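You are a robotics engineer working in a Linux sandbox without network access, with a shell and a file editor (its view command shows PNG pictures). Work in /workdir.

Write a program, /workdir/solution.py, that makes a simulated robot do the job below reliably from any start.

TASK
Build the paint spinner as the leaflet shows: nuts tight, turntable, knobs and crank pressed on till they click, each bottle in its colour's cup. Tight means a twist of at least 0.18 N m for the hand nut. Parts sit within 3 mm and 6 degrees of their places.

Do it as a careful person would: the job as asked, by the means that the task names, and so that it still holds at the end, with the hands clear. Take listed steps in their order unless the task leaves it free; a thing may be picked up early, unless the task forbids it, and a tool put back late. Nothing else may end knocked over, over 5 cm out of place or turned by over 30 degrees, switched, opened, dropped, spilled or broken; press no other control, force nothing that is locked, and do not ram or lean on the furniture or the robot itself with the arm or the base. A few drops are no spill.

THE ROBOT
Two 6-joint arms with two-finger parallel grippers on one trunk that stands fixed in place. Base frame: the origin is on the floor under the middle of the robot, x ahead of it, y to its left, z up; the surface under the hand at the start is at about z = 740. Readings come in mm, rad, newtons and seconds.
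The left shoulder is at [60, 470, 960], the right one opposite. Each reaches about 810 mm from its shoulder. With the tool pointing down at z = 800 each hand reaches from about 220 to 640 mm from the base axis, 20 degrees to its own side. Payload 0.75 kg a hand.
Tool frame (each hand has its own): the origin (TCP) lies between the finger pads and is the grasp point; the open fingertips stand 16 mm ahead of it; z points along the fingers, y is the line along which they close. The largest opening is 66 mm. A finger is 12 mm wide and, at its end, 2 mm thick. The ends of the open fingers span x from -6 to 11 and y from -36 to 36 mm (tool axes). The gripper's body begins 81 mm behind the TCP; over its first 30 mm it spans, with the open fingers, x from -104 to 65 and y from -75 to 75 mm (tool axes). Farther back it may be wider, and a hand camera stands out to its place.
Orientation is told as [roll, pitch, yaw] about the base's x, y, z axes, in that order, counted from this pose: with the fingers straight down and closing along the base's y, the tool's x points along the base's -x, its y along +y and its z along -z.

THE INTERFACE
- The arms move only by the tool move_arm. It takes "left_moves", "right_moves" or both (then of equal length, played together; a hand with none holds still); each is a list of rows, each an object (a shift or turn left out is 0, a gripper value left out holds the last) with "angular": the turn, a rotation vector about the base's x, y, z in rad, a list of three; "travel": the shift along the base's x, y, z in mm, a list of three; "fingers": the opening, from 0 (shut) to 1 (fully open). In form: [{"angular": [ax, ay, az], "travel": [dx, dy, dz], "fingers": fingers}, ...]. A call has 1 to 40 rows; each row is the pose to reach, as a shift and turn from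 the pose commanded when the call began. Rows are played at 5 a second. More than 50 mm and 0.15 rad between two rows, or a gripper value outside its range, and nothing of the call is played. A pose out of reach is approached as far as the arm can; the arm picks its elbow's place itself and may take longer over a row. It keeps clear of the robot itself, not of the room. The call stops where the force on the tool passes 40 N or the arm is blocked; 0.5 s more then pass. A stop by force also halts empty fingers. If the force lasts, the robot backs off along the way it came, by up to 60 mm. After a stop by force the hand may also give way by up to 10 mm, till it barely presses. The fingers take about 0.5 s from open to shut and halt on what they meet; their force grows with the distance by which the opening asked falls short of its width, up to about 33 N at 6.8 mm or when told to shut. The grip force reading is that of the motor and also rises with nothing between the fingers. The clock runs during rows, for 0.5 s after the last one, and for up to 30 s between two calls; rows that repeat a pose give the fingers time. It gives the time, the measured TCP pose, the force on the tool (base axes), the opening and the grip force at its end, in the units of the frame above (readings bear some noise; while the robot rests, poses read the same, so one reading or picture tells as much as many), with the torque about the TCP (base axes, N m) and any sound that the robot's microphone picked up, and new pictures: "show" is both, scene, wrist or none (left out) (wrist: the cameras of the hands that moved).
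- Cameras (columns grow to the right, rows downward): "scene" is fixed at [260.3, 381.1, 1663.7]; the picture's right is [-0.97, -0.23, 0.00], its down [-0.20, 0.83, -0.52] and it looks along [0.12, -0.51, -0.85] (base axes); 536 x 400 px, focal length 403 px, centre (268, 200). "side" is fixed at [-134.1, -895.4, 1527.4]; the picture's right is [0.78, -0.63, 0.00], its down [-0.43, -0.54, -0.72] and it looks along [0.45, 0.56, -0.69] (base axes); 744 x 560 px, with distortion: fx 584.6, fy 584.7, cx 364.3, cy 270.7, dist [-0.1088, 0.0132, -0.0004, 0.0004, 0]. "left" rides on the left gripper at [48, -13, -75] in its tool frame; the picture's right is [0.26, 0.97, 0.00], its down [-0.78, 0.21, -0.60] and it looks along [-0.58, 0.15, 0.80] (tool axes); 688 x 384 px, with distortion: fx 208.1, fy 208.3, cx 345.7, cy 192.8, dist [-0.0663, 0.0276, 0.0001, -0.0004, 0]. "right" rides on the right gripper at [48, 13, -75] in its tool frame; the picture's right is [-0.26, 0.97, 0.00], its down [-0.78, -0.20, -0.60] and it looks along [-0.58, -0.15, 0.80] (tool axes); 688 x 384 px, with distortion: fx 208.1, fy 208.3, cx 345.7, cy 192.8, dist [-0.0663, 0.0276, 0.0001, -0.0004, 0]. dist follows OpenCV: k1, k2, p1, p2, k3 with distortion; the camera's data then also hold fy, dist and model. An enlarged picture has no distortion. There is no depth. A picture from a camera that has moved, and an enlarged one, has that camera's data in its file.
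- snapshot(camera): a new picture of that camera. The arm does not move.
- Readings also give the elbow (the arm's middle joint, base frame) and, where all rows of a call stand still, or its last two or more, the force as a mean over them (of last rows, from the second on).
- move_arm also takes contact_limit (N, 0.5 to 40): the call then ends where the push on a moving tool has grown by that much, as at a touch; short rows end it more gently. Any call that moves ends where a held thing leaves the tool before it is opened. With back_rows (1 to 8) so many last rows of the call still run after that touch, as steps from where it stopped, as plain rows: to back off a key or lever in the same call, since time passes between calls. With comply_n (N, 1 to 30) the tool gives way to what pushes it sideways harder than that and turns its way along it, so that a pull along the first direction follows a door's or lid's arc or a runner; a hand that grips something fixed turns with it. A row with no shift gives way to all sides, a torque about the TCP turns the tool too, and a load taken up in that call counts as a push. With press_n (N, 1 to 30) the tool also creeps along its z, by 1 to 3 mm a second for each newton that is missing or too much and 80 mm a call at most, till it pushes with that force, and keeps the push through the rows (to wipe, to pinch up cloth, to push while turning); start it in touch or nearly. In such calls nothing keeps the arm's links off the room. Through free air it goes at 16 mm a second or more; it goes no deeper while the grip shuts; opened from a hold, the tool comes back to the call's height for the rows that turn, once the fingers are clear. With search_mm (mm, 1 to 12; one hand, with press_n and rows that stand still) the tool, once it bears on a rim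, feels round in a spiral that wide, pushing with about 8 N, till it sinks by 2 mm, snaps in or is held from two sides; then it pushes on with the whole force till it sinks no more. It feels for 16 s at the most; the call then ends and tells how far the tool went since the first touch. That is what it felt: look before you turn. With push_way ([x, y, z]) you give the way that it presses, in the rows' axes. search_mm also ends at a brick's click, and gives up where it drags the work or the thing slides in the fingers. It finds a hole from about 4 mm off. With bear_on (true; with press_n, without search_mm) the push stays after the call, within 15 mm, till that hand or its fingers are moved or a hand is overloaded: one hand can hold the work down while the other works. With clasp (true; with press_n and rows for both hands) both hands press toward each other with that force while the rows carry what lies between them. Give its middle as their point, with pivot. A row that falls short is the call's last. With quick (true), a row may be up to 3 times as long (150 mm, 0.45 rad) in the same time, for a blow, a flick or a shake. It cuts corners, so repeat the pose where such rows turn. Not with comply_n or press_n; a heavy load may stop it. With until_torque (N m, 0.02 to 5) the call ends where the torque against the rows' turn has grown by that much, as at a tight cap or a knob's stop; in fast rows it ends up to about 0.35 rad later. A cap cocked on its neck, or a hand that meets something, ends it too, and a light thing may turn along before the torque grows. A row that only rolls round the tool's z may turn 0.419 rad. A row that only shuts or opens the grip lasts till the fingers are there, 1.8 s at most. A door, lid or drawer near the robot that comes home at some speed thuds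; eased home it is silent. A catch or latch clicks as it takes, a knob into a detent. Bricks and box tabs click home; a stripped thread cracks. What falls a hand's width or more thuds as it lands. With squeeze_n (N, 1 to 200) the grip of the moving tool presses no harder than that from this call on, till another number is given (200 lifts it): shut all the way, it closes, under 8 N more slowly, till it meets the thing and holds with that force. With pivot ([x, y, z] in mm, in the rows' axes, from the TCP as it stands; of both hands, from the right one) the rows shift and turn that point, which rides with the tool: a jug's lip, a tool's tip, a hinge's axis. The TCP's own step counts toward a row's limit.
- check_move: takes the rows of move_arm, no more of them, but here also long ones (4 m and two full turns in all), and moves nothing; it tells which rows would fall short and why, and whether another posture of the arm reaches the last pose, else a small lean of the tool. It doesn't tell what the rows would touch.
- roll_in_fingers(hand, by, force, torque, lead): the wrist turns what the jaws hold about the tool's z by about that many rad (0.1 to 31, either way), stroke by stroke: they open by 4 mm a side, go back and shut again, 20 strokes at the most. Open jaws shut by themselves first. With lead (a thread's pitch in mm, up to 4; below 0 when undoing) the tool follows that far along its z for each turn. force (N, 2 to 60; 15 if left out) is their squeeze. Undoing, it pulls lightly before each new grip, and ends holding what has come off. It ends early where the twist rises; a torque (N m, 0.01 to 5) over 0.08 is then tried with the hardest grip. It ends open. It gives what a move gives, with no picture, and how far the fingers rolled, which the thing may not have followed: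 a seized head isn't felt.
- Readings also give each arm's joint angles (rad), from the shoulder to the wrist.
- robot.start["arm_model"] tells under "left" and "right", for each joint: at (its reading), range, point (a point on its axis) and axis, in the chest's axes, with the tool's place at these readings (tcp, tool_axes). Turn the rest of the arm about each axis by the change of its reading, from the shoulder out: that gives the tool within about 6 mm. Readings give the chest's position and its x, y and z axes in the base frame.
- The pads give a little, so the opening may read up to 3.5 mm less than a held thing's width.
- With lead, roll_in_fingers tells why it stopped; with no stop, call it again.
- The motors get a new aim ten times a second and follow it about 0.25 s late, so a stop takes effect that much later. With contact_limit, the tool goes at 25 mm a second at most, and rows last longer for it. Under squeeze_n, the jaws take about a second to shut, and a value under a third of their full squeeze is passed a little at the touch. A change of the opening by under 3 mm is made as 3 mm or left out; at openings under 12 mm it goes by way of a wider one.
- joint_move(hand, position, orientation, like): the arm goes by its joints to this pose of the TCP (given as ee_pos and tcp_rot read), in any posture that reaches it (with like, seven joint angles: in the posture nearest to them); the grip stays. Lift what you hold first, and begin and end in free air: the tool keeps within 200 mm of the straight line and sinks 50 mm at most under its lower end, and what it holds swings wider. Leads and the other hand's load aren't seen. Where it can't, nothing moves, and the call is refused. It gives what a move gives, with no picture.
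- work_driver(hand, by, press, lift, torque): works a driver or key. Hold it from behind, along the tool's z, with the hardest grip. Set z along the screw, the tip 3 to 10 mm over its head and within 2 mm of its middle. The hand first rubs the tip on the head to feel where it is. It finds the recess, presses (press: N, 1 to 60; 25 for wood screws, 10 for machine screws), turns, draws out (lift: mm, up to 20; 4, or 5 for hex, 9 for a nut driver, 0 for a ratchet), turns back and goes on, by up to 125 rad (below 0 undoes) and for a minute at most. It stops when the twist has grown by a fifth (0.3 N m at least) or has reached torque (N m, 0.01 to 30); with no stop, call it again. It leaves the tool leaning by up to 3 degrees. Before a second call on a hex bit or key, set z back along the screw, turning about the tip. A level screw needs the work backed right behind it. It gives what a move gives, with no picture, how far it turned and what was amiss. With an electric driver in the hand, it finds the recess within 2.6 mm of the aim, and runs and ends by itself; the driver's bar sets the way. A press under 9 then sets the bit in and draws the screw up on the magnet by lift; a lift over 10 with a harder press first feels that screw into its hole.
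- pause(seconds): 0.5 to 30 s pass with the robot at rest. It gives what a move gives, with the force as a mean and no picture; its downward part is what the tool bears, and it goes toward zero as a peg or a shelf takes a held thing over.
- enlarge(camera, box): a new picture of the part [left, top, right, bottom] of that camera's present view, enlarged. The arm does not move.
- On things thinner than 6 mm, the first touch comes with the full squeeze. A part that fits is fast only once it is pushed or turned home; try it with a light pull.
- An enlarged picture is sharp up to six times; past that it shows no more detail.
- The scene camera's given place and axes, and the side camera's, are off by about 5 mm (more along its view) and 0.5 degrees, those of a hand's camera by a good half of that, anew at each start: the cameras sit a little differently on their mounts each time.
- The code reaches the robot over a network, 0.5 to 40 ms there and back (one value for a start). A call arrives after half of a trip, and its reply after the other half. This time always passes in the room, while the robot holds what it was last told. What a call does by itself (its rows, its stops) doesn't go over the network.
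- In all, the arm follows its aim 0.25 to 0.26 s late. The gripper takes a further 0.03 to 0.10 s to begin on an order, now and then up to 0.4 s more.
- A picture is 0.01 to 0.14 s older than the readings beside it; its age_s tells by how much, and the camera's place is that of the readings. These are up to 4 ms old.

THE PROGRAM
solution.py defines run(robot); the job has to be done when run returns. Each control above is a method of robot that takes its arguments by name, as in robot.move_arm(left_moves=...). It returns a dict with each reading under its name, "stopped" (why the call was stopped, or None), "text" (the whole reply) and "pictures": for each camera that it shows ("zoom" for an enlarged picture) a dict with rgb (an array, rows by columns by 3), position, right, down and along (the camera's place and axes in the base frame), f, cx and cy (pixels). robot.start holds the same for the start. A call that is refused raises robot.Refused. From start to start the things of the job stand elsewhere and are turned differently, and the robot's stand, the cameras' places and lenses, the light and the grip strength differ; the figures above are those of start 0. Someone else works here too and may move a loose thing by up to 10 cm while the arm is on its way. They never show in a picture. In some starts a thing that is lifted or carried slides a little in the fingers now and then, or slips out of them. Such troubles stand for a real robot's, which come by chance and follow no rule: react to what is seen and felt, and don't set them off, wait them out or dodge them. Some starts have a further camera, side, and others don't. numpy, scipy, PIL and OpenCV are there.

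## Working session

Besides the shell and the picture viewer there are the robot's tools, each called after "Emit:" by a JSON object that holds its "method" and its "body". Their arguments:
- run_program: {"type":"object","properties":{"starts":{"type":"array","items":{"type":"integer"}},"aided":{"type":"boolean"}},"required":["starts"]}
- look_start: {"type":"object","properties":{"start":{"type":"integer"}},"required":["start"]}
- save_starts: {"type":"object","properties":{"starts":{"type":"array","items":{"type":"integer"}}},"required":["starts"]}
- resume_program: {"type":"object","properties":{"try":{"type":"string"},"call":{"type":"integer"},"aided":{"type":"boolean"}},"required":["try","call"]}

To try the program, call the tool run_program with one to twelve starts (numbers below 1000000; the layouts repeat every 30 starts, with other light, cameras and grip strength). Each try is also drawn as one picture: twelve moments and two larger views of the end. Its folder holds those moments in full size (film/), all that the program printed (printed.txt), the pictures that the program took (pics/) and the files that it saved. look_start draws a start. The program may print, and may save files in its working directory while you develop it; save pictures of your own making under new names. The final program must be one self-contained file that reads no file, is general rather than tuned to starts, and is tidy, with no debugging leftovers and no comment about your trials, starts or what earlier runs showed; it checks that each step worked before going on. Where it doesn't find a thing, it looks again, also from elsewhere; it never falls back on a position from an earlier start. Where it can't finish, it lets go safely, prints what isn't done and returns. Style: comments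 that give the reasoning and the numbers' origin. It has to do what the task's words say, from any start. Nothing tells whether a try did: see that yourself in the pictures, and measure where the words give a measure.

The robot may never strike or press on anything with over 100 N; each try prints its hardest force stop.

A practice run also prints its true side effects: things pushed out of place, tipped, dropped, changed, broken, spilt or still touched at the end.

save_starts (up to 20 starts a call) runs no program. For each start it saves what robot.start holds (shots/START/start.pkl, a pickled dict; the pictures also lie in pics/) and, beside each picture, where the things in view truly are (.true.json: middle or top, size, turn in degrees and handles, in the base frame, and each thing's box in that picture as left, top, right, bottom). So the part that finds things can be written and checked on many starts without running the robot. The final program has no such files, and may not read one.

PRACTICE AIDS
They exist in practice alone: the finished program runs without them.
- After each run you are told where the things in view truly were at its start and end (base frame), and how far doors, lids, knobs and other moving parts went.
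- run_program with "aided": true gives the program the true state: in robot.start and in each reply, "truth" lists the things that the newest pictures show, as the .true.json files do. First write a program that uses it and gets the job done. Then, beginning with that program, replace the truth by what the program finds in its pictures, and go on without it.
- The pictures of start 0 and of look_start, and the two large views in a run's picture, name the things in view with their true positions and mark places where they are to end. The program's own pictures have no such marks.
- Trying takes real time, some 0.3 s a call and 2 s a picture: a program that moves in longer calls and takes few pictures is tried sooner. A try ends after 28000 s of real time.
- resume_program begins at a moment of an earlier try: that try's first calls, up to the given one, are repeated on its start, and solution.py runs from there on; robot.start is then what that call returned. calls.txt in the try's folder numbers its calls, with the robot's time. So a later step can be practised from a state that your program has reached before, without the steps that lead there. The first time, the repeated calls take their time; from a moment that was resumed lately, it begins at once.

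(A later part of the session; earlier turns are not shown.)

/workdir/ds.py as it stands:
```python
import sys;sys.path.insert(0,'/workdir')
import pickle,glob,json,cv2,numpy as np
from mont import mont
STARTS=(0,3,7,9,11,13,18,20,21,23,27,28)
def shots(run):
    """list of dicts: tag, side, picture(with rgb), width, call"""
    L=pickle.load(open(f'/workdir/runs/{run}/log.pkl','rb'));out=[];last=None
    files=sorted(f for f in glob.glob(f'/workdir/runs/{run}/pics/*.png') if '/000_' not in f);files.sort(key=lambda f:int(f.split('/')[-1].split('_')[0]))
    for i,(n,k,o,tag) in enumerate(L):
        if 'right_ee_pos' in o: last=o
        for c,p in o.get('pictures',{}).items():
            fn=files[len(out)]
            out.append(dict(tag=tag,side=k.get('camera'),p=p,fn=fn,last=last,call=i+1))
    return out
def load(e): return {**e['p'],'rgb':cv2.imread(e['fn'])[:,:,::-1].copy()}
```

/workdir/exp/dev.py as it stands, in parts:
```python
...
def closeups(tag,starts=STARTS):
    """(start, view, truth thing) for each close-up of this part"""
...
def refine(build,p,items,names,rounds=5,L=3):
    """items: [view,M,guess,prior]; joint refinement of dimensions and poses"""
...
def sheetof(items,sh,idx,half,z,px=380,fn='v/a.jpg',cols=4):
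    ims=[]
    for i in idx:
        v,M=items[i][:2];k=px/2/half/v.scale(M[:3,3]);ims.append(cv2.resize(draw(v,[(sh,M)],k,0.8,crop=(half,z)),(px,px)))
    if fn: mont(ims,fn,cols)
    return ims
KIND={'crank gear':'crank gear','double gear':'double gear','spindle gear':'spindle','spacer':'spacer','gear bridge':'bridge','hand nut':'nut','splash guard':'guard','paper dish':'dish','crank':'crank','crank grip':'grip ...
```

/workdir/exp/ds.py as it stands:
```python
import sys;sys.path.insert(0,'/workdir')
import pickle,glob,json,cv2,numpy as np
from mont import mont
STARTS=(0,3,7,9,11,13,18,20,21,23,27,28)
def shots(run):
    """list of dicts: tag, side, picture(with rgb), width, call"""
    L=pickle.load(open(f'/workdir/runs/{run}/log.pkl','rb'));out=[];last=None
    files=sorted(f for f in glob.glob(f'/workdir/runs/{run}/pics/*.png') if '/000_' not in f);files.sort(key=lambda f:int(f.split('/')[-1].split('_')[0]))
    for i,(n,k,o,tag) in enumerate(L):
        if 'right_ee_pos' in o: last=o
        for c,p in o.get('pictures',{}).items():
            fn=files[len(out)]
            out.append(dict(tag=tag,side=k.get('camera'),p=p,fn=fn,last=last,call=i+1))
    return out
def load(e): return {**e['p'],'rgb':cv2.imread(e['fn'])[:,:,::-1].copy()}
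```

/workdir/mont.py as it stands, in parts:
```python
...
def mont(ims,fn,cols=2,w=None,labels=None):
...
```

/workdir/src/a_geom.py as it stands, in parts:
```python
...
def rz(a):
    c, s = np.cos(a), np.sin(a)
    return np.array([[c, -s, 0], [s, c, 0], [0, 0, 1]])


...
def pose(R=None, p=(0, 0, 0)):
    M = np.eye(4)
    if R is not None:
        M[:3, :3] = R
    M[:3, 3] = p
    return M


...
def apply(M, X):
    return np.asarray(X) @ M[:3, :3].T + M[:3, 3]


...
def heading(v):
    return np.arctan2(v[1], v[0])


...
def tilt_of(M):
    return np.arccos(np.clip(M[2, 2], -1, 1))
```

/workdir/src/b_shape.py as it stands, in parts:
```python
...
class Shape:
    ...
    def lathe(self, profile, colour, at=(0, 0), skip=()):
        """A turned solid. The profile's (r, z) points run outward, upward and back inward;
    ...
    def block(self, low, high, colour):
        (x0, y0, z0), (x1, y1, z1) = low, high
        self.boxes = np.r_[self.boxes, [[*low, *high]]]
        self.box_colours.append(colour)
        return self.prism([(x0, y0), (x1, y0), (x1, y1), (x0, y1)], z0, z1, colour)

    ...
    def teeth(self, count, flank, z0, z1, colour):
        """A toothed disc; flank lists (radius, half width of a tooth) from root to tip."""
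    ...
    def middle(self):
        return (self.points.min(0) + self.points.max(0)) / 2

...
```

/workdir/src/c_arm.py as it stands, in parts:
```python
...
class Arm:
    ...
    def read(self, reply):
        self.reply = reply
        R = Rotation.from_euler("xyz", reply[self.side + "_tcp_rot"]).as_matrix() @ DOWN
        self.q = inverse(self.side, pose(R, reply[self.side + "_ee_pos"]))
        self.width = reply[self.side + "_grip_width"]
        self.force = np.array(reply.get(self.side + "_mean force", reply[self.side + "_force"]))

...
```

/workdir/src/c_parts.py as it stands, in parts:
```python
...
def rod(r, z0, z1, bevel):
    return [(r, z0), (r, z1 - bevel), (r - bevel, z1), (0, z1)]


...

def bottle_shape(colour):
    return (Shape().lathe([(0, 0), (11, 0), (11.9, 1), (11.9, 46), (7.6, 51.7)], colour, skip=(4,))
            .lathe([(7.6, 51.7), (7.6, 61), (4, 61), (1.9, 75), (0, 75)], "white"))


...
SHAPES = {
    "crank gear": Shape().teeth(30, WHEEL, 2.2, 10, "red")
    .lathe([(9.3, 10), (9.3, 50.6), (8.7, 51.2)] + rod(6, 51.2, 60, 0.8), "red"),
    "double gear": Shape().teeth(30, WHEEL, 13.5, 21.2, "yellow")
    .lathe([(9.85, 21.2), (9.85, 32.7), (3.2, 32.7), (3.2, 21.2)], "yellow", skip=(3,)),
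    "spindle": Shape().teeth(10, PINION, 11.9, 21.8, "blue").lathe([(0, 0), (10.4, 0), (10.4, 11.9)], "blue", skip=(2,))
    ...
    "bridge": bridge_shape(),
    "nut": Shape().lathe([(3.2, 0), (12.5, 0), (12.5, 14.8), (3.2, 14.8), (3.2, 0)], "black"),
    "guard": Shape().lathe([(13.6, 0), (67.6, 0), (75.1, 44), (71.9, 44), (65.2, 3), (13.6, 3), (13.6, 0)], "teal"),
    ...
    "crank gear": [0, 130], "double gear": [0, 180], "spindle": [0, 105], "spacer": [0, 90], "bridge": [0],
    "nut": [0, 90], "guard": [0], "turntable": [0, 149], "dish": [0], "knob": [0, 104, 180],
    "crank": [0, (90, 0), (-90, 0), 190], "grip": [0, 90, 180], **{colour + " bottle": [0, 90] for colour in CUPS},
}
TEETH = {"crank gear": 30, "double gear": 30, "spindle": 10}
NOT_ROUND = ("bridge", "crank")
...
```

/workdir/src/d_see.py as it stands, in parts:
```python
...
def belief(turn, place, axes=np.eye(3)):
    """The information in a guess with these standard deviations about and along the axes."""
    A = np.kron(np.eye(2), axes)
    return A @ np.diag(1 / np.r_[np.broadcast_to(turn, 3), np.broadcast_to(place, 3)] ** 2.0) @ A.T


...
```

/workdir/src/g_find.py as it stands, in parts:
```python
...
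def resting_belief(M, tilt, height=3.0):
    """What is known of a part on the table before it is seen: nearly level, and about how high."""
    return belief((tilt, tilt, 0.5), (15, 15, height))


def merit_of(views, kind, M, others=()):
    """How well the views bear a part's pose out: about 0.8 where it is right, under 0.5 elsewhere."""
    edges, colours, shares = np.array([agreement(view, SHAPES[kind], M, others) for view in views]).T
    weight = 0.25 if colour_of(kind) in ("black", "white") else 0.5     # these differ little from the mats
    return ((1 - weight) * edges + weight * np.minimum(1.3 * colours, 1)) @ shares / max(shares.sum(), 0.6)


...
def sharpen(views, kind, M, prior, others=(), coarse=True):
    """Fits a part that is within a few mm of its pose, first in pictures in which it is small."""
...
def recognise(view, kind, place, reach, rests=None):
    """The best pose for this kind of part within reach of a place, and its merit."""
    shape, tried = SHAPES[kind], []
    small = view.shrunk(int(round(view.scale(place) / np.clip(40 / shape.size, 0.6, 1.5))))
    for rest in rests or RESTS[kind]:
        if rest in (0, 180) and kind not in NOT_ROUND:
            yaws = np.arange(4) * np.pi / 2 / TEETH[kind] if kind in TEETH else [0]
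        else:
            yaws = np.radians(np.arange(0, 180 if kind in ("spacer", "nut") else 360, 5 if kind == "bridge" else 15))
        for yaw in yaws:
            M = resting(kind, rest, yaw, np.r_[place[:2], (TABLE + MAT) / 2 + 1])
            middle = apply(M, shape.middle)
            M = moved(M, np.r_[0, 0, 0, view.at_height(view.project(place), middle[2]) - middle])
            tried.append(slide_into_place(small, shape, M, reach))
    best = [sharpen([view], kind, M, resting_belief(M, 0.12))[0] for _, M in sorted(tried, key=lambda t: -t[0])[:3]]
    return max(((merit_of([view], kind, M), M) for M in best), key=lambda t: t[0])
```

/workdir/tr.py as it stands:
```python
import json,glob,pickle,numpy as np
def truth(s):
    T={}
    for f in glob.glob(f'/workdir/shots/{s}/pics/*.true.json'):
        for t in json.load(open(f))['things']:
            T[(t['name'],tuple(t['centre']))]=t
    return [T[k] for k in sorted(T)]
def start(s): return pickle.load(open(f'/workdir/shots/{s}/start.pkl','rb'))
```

View /workdir/v/a.jpg

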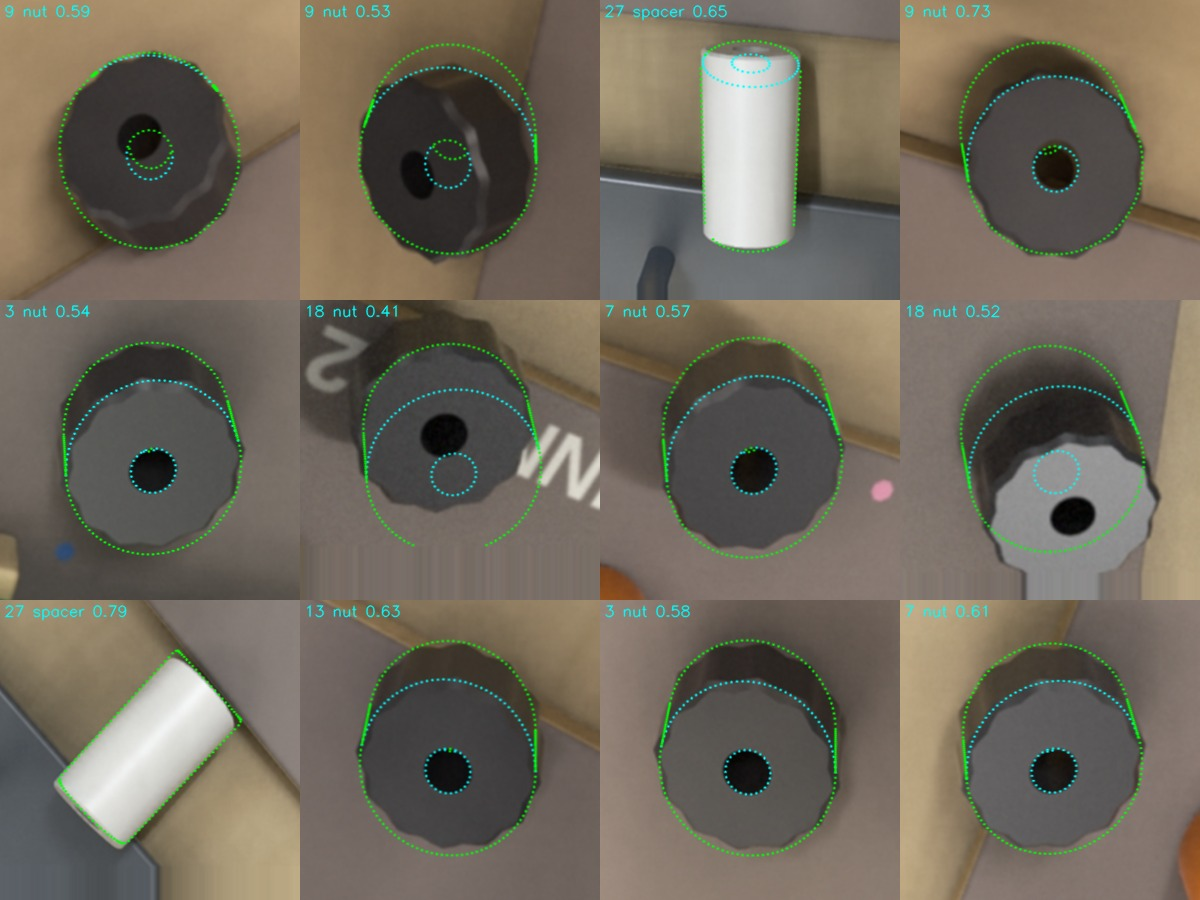

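```bash
cd /workdir && python3 - <<'EOF'
s=open('src/c_parts.py').read()
s=s.replace('''"nut": Shape().lathe([(3.2, 0), (12.5, 0), (12.5, 14.8), (3.2, 14.8), (3.2, 0)], "black"),''','''"nut": nut_shape(),''')
s=s.replace('''def bottle_shape''','''def nut_shape():
    shape = Shape().teeth(12, [(11.9, 3.05), (12.7, 0.3)], 0.3, 14.7, "black")
    shape.lathe([(12.7, 0.5), (12.7, 14)], "black", skip=(0, 1))
    return shape.lathe([(5, 14.8), (3.15, 14.8), (3.15, 12)], "black", skip=(0, 2))


def bottle_shape''')
s=s.replace('"spindle": 10}','"spindle": 10, "nut": 12}').replace('"nut": [0, 90]','"nut": [0, 20, 90]')
open('src/c_parts.py','w').write(s)
s=open('src/g_find.py').read()
s=s.replace('''np.radians(np.arange(0, 180 if kind in ("spacer", "nut") else 360, 5 if kind == "bridge" else 15))''','''np.radians(np.arange(0, 360, 5 if kind == "bridge" else 45 if rest == 20 else 15))''')
open('src/g_find.py','w').write(s)
EOF
cat > exp/r2.py <<'EOF'
from dev import *
rng=np.random.default_rng(0);bad=[]
for tag in sys.argv[1:]:
    kind=KIND[tag];t0=time.time();res=[];G={}
    for s,v,t in closeups(tag): G.setdefault((s,tuple(t['centre'])),[]).append((v,t))
    for (s,c),L in G.items():
        c=np.array(c);t=L[0][1];V=[l[0] for l in L][:2];R=[recognise(v,kind,c+np.r_[rng.normal(0,2,2),0],16) for v in V]
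        M=max([sharpen(V,kind,M,resting_belief(M,.12))[0] for m,M in R],key=lambda M:merit_of(V,kind,M));m=merit_of(V,kind,M)
        dt=lambda M:abs(min(np.degrees(tilt_of(M)),180-np.degrees(tilt_of(M)))-min(t['tilt'],180-t['tilt']))
        mid=apply(M,SHAPES[kind].middle);res.append((R[0][0],dt(R[0][1]),m,mid[2]-c[2],dt(M)))
        bad.append((m-0.05*res[-1][-1],s,kind,V[0],M))
    res=np.array(res);print(kind,len(res),'%.2fs'%((time.time()-t0)/len(res)),'merit1,dtilt1,merit2,dz,dtilt2',*np.percentile(res,[0,50,90,100],axis=0))
bad.sort(key=lambda b:b[0]);ims=[]
for m,s,kind,v,M in bad[:8]:
    sh=SHAPES[kind];ims+=sheetof([(v,M)],sh,[0],sh.size*.9,sh.middle[2],300,None)
mont(ims,'v/a.jpg',4,labels=['%d %s %.2f'%(b[1],b[2],merit_of([b[3]],b[2],b[4])) for b in bad[:12]])
EOF
rm -f v/a.jpg; python3 exp/r2.py 'hand nut' spacer 'crank grip' crank 'crank gear' 'double gear' 'spindle gear' 'gear bridge' 'splash guard' 'paper dish'
```

```text
nut 23 0.88s merit1,dtilt1,merit2,dz,dtilt2 [ 0.55  0.79  0.64 -2.55  0.99] [ 0.84  5.14  0.76 -0.71  3.68] [ 0.98 13.31  0.84  0.57  4.63] [ 0.99 87.37  0.87  2.03  5.94]
spacer 23 0.50s merit1,dtilt1,merit2,dz,dtilt2 [ 0.76  0.02  0.55 -3.17  0.07] [ 0.93  0.23  0.82 -0.6   0.62] [0.97 1.15 0.87 0.01 2.19] [0.98 7.05 0.95 0.21 5.74]
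grip 12 0.60s merit1,dtilt1,merit2,dz,dtilt2 [ 0.63  0.15  0.64 -2.08  0.48] [ 0.76  0.6   0.75 -1.31  1.24] [ 0.84  4.05  0.81 -0.53  2.31] [0.84 4.45 0.81 0.11 4.09]
crank 12 1.21s merit1,dtilt1,merit2,dz,dtilt2 [ 0.79  0.61  0.74 -8.26  0.19] [ 0.85  6.95  0.81 -0.34  1.34] [0.9  9.3  0.84 1.06 6.68] [ 0.91 13.32  0.86  1.74 14.98]
crank gear 12 0.90s merit1,dtilt1,merit2,dz,dtilt2 [ 0.75  0.05  0.68 -1.52  0.02] [ 0.81  0.55  0.79 -0.22  0.2 ] [0.87 1.21 0.84 0.76 0.36] [0.89 1.22 0.86 0.83 0.39]
double gear 12 0.57s merit1,dtilt1,merit2,dz,dtilt2 [ 0.97  0.07  0.73 -6.25  0.02] [ 0.98  0.42  0.93 -5.7   0.22] [ 0.99  0.54  0.95 -5.01  0.44] [ 0.99  0.66  0.95 -4.56  0.52]
spindle 12 0.78s merit1,dtilt1,merit2,dz,dtilt2 [ 0.64  0.04  0.65 -3.2   0.09] [ 0.83  0.21  0.81 -1.39  0.31] [ 0.89  0.27  0.86 -0.41  0.73] [0.9  7.12 0.87 0.22 0.88]
bridge 12 0.84s merit1,dtilt1,merit2,dz,dtilt2 [ 0.86  0.8   0.86 -2.4   0.16] [ 1.    1.49  0.97 -1.22  0.63] [ 1.    8.11  0.99 -0.21  1.39] [ 1.    9.83  0.99 -0.17  1.96]
guard 12 0.26s merit1,dtilt1,merit2,dz,dtilt2 [ 0.35  0.04  0.71 -2.74  0.06] [0.98 0.21 0.92 0.13 0.26] [0.99 1.75 0.98 0.86 0.5 ] [0.99 3.72 0.98 1.94 0.75]
dish 12 0.19s merit1,dtilt1,merit2,dz,dtilt2 [ 0.9   0.1   0.62 -1.87  0.05] [ 0.91  0.4   0.85 -0.35  0.62] [0.93 0.61 0.9  0.68 0.97] [0.94 0.62 0.92 1.9  0.99]
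```

View /workdir/v/a.jpg

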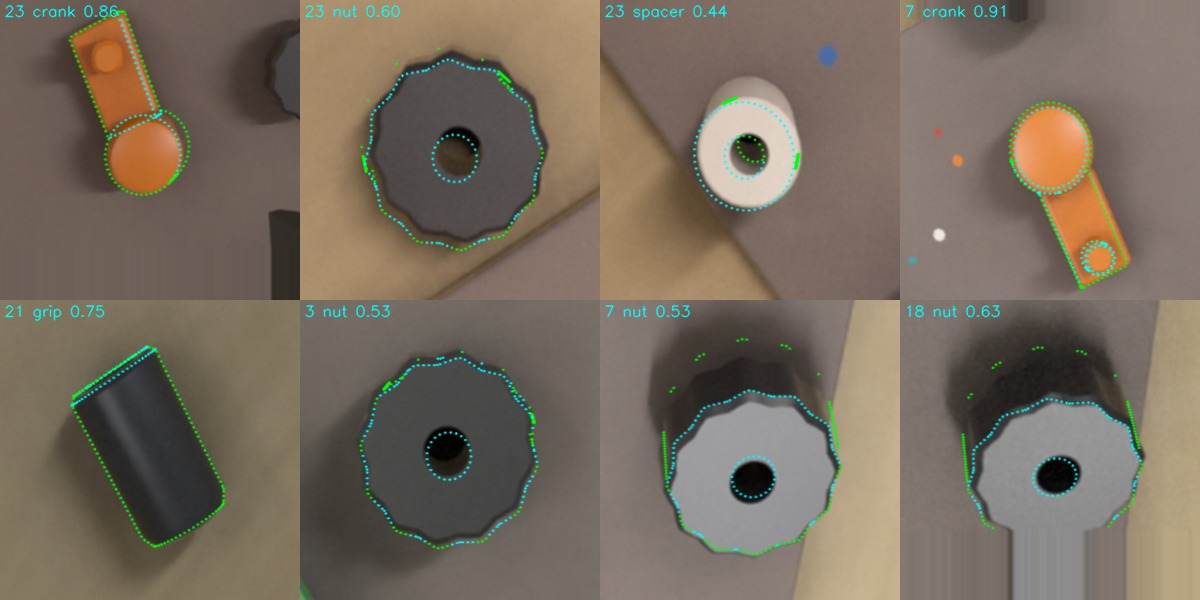

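```bash
cd /workdir && rm -f v/a.jpg && cat > exp/p7.py <<'EOF'
from dev import *
FL=belief((.004,.004,1),(30,30,1.))
def nut(p):
    s=Shape().teeth(12,[(p['r0'],p['r0']*.257),(p['r1'],.3)],p['z0'],14.7,'black');s.lathe([(p['rs'],p['z0']),(p['rs'],14)],'black',skip=(0,1))
    return s.lathe([(5,14.8),(p['rb'],14.8),(p['rb'],12)],'black',skip=(0,2))
def crank(p): return Shape().lathe([(0,0),(p['r0'],p['zb']),(p['r'],p['h']-p['c']),(p['r']-p['c'],p['h']),(0,p['h'])],'orange').block((8,-p['w'],p['z0']),(p['l'],p['w'],p['z1']),'orange').lathe(rod(p['rp'],p['z1'],p['hp'],.5),'orange',(p['x'],0))
ims=[]
for tag,b,p in(('hand nut',nut,dict(r0=11.9,r1=12.7,z0=2.5,rs=12.5,rb=3.15)),('crank',crank,dict(r0=10.5,zb=0.01,r=10.5,h=15.8,c=1.2,w=7.1,l=35.7,z0=.5,z1=8.5,rp=4,hp=21,x=29.6))):
    I=[];kind=KIND[tag];SHAPES[kind]=b(p)
    for s,v,t in closeups(tag):
        if t['tilt']>0: continue
        c=np.array(t['centre'],float);m,M=recognise(v,kind,c,14,[0]);G=pose(rz(heading(M[:3,0])),np.r_[M[:2,3],t['foot_top_z'][0]]);M=sharpen([v],kind,G,FL)[0]
        if merit_of([v],kind,M)>.6: I.append([v,M,G,FL])
    print(len(I));p=refine(b,p,I,list(p),6,4);p=refine(b,p,I,list(p),3,2)
    I.sort(key=lambda i:(i[0].eye-i[1][:3,3])[2]/np.linalg.norm(i[0].eye-i[1][:3,3]));ims+=sheetof(I,b(p),(0,2,4),b(p).size*.8,8,480,None)
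mont(ims,'v/a.jpg',3)
EOF
python3 exp/p7.py
```

```text
54
r0=12.03,r1=12.83,z0=2.98,rs=12.52,rb=3.25  agree [0.85 0.52 1.  ]
r0=12.05,r1=12.86,z0=2.98,rs=12.56,rb=3.26  agree [0.84 0.52 1.  ]
31
r0=10.60,zb=-1.77?,r=10.56,h=14.23?,c=0.96,w=7.57,l=35.98,z0=-2.30?,z1=5.83?,rp=4.01,hp=18.33?,x=29.43  agree [0.75 0.9  1.  ]
r0=10.57,zb=-1.07?,r=10.54,h=14.94?,c=0.96,w=7.57,l=35.88,z0=-1.59?,z1=6.44?,rp=4.00,hp=18.95?,x=29.28  agree [0.75 0.91 1.  ]
```

View /workdir/v/a.jpg

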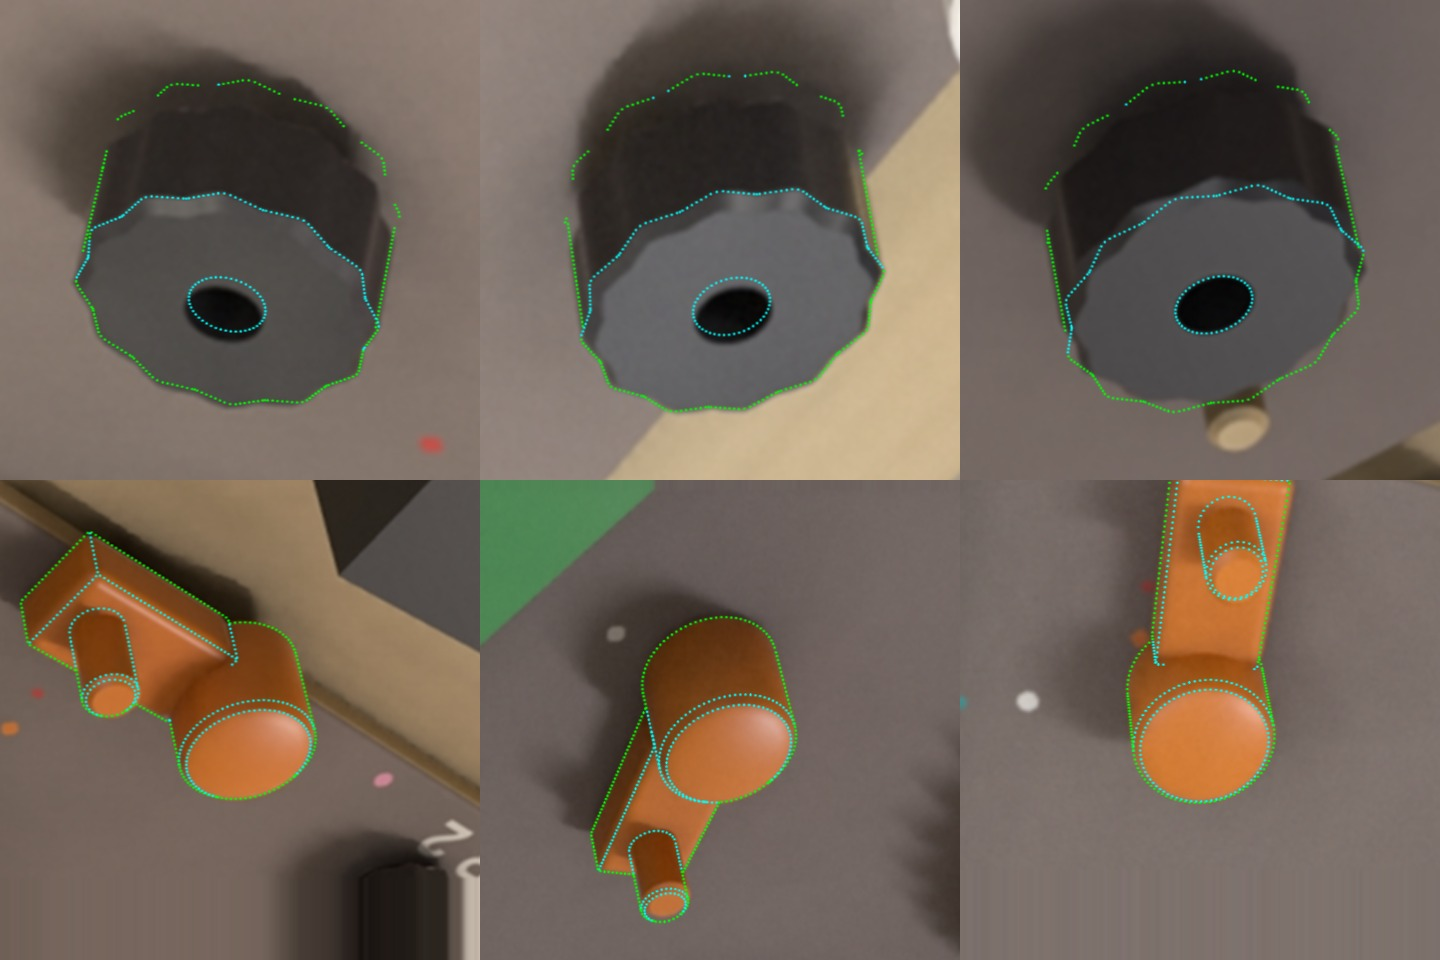

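```bash
cd /workdir && wc -l src/*.py && cat src/ORDER && cat build.sh
```

```text
   96 src/a_geom.py
  153 src/b_shape.py
  197 src/c_arm.py
  139 src/c_parts.py
  260 src/d_see.py
   85 src/e_cal.py
   49 src/f_start.py
   52 src/g_find.py
 1031 total
src/a_geom.py src/b_shape.py src/c_parts.py src/c_arm.py src/d_see.py src/e_cal.py src/f_start.py src/g_find.py
#!/bin/bash
# usage: build.sh [experiment files...]
cd /workdir; cat $(cat src/ORDER) "$@" > solution.py; python3 -m py_compile solution.py && wc -l solution.py
```

```bash
cd /workdir && cat src/a_geom.py src/b_shape.py
```

```text
import copy
from functools import cached_property

import cv2
import numpy as np
from scipy.spatial.transform import Rotation


# ---------------------------------------------------------------------------------------------
# Poses are 4 x 4 matrices in mm. A twist is (turn in rad, shift in mm).
# ---------------------------------------------------------------------------------------------

UPWARD = np.array([0.0, 0.0, 1.0])


def rx(a):
    c, s = np.cos(a), np.sin(a)
    return np.array([[1, 0, 0], [0, c, -s], [0, s, c]])


def ry(a):
    c, s = np.cos(a), np.sin(a)
    return np.array([[c, 0, s], [0, 1, 0], [-s, 0, c]])


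def rz(a):
    c, s = np.cos(a), np.sin(a)
    return np.array([[c, -s, 0], [s, c, 0], [0, 0, 1]])


def rot(vector):
    return cv2.Rodrigues(np.array(vector, float))[0]


def rotvec(R):
    return Rotation.from_matrix(R[:3, :3]).as_rotvec()


def pose(R=None, p=(0, 0, 0)):
    M = np.eye(4)
    if R is not None:
        M[:3, :3] = R
    M[:3, 3] = p
    return M


def shift(x=0.0, y=0.0, z=0.0):
    return pose(None, (x, y, z))


def inv(M):
    return pose(M[:3, :3].T, -M[:3, :3].T @ M[:3, 3])


def apply(M, X):
    return np.asarray(X) @ M[:3, :3].T + M[:3, 3]


def from_twist(d):
    return pose(rot(d[:3]), d[3:])


def to_twist(M):
    return np.r_[rotvec(M), M[:3, 3]]


def adjoint(M):
    """Turns a small twist given in the frame M into the same motion in the parent frame."""
    R, (x, y, z) = M[:3, :3], M[:3, 3]
    A = np.zeros((6, 6))
    A[:3, :3] = A[3:, 3:] = R
    A[3:, :3] = np.array([[0, -z, y], [z, 0, -x], [-y, x, 0]]) @ R
    return A


def unit(v):
    v = np.asarray(v, float)
    return v / np.maximum(np.linalg.norm(v, axis=-1, keepdims=True), 1e-12)


def wrap(a, period=2 * np.pi):
    return (a + period / 2) % period - period / 2


def heading(v):
    return np.arctan2(v[1], v[0])


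def swing(a, b):
    """The smallest turn that takes the direction a to b."""
    axis = np.cross(a, b)
    return rot(unit(axis) * np.arctan2(np.linalg.norm(axis), np.dot(a, b)))


def tilt_of(M):
    return np.arccos(np.clip(M[2, 2], -1, 1))


# ---------------------------------------------------------------------------------------------
# Shapes: turned solids, blocks and toothed discs, with their edges as a camera sees them.
# ---------------------------------------------------------------------------------------------

def box_points(low, high, spacing):
    axes = [np.linspace(a, b, int((b - a) / spacing) + 2) for a, b in zip(low, high)]
    X = np.stack(np.meshgrid(*axes), -1).reshape(-1, 3)
    return X[((X == low) | (X == high)).any(1)]


class Shape:
    def __init__(self):
        self.cones = np.zeros((0, 6))       # x, y, r0, z0, r1, z1: the surfaces that hide things
        self.boxes = np.zeros((0, 6))       # low corner, high corner
        self.cone_colours, self.box_colours, self.lathes, self.lines = [], [], [], []

    def lathe(self, profile, colour, at=(0, 0), skip=()):
        """A turned solid. The profile's (r, z) points run outward, upward and back inward;
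        skip lists the points at which the picture shows no edge."""
        P = np.array(profile, float)
        step = unit(np.diff(P, axis=0))
        closed = np.allclose(P[0], P[-1])
        self.lathes.append((np.array(at, float), P, np.c_[step[:, 1], -step[:, 0]], colour, set(skip), closed))
        self.cones = np.r_[self.cones, np.c_[np.tile(at, (len(P) - 1, 1)), P[:-1], P[1:]]]
        self.cone_colours += [colour] * (len(P) - 1)
        return self

    def prism(self, outline, z0, z1, colour, uprights=True):
        """The edges of a flat part, from its anticlockwise outline."""
        A = np.array(outline, float)
        B = np.roll(A, -1, 0)
        side = np.c_[unit(B - A)[:, ::-1] * (1, -1), np.zeros(len(A))]
        up = np.tile(UPWARD, (len(A), 1))
        level = lambda P, z: np.c_[P, np.full(len(P), z)]
        self.lines.append((level(A, z1), level(B, z1), side, up, colour))
        self.lines.append((level(A, z0), level(B, z0), side, -up, colour))
        if uprights:
            self.lines.append((level(A, z0), level(A, z1), side, np.roll(side, 1, 0), colour))
        return self

    def block(self, low, high, colour):
        (x0, y0, z0), (x1, y1, z1) = low, high
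        self.boxes = np.r_[self.boxes, [[*low, *high]]]
        self.box_colours.append(colour)
        return self.prism([(x0, y0), (x1, y0), (x1, y1), (x0, y1)], z0, z1, colour)

    def sheet(self, half_x, half_y, colour):
        """A level rectangle at z = 0, of which only the top shows its colour."""
        self.block((-half_x, -half_y, -0.4), (half_x, half_y, -0.3), colour)
        A, B, side, up, _ = self.lines[-3]
        self.lines[-3:] = [(A, B, up + 0.01 * side, 0.01 * side - up, colour)]
        return self

    def teeth(self, count, flank, z0, z1, colour):
        """A toothed disc; flank lists (radius, half width of a tooth) from root to tip."""
        half = [(r, np.arcsin(w / r)) for r, w in flank]
        tooth = [(r, -a) for r, a in half] + half[::-1]
        outline = [(r * np.cos(a + k), r * np.sin(a + k))
                   for k in np.arange(count) * 2 * np.pi / count for r, a in tooth]
        r = flank[0][0] - 0.2
        self.cones = np.r_[self.cones, [[0, 0, 0, z0, r, z0], [0, 0, r, z0, r, z1], [0, 0, r, z1, 0, z1]]]
        self.cone_colours += [colour] * 3
        return self.prism(outline, z0, z1, colour, uprights=False)

    @cached_property
    def points(self):
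        """Points all over the surface, about 2 mm apart."""
        out = []
        for x, y, r0, z0, r1, z1 in self.cones:
            for share in np.linspace(0, 1, int(np.hypot(r1 - r0, z1 - z0) / 2) + 2):
                r, z = r0 + (r1 - r0) * share, z0 + (z1 - z0) * share
                a = np.linspace(0, 2 * np.pi, int(np.pi * r) + 4)
                out.append(np.c_[x + r * np.cos(a), y + r * np.sin(a), z + 0 * a])
        out += [box_points(box[:3], box[3:], 2) for box in self.boxes]
        return np.concatenate(out + [line[0] for line in self.lines])

    @cached_property
    def middle(self):
        return (self.points.min(0) + self.points.max(0)) / 2

    @cached_property
    def size(self):
        return np.ptp(self.points, axis=0).max()

    def edges(self, eye, spacing):
        """Points on the creases and outlines that face the eye (given in the shape's frame).
        Returns their places, directions, outward normals (zero for a crease) and colours."""
        out = []
        for at, P, N, colour, skip, closed in self.lathes:
            e = eye - np.r_[at, 0]
            for i, (r, z) in enumerate(P[:len(P) - closed]):
                if r < 0.5 or i in skip:
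                    continue
                na, nb = N[i - 1 if i or closed else 0], N[min(i, len(N) - 1)]
                count = int(np.clip(2 * np.pi * r / spacing, 10, 120))
                a = (np.arange(count) + 0.5) * 2 * np.pi / count
                c, s = np.cos(a), np.sin(a)
                X = np.c_[r * c, r * s, np.full(count, z)]
                Na, Nb = (np.c_[n[0] * c, n[0] * s, np.full(count, n[1])] for n in (na, nb))
                fa, fb = ((e - X) * Na).sum(1) > 0, ((e - X) * Nb).sum(1) > 0
                keep = (fa | fb) if na @ nb < 0.75 or i in (0, len(P) - 1) else (fa != fb)
                out.append(((X + np.r_[at, 0])[keep], np.c_[-s, c, 0 * c][keep],
                            (unit(Na + Nb) * (fa != fb)[:, None])[keep], colour))
            for a, b, (nr, nz) in zip(P[:-1], P[1:], N):
                cos = (nr * a[0] + nz * (a[1] - e[2])) / (nr * np.hypot(e[0], e[1]) + 1e-9)
                if nr < 0.05 or abs(cos) >= 1:
                    continue
                count = max(1, int(round(np.linalg.norm(b - a) / spacing)))
                r, z = (a + np.outer((np.arange(count) + 0.5) / count, b - a)).T
                for turn in heading(e) + np.array([-1, 1]) * np.arccos(cos):
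                    c, s = np.cos(turn), np.sin(turn)
                    along = unit([(b - a)[0] * c, (b - a)[0] * s, (b - a)[1]])
                    out.append((np.c_[r * c + at[0], r * s + at[1], z], np.tile(along, (count, 1)),
                                np.tile([nr * c, nr * s, nz], (count, 1)), colour))
        for A, B, Na, Nb, colour in self.lines:
            fa, fb = ((eye - A) * Na).sum(1) > 0, ((eye - A) * Nb).sum(1) > 0
            count = np.clip(np.round(np.linalg.norm(B - A, axis=1) / spacing), 1, 45).astype(int) * (fa | fb)
            k = np.repeat(np.arange(len(A)), count)
            share = (np.arange(len(k)) - np.repeat(np.cumsum(count) - count, count) + 0.5) / count[k]
            out.append((A[k] + (B - A)[k] * share[:, None], unit(B - A)[k],
                        (unit(Na + Nb) * (fa != fb)[:, None])[k], colour))
        return (*(np.concatenate([o[k] for o in out]) for k in range(3)),
                np.concatenate([np.full(len(o[0]), o[3]) for o in out]))

    def hit(self, eye, rays, colours=None):
        """The least t at which eye + t * ray meets the shape, inf where it doesn't. With a colour
        for each ray, only the surfaces of that colour count."""
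        t = np.full((len(rays), len(self.cones) + len(self.boxes)), np.inf)
        rays = np.where(abs(rays) < 1e-9, 1e-9, rays)
        dx, dy, dz = rays.T[:, :, None]
        x, y, r0, z0, r1, z1 = self.cones.T
        ex, ey, flat = eye[0] - x, eye[1] - y, abs(z1 - z0) < 1e-6
        with np.errstate(all="ignore"):
            level = (z0 - eye[2]) / dz
            r = np.hypot(ex + level * dx, ey + level * dy)
            best = np.where(flat & (level > 0) & ((r - r0) * (r - r1) <= 0), level, np.inf)
            k = (r1 - r0) / (z1 - z0)
            r = r0 + k * (eye[2] - z0)
            a, b = dx * dx + dy * dy - (k * dz) ** 2, ex * dx + ey * dy - r * k * dz
            root = np.sqrt(b * b - a * (ex * ex + ey * ey - r * r))
            for s in ((-b - root) / a, (-b + root) / a):
                z = eye[2] + s * dz
                best = np.minimum(best, np.where(~flat & (s > 0) & ((z - z0) * (z - z1) <= 0), s, np.inf))
        t[:, :len(self.cones)] = best
        for k, box in enumerate(self.boxes):
            ta, tb = (box[:3] - eye) / rays, (box[3:] - eye) / rays
            near, far = np.minimum(ta, tb).max(1), np.maximum(ta, tb).min(1)
            t[:, len(self.cones) + k] = np.where((near <= far) & (near > 0), near, np.inf)
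        if colours is not None:
            t[colours[:, None] != np.array(self.cone_colours + self.box_colours)] = np.inf
        return t.min(1)
```

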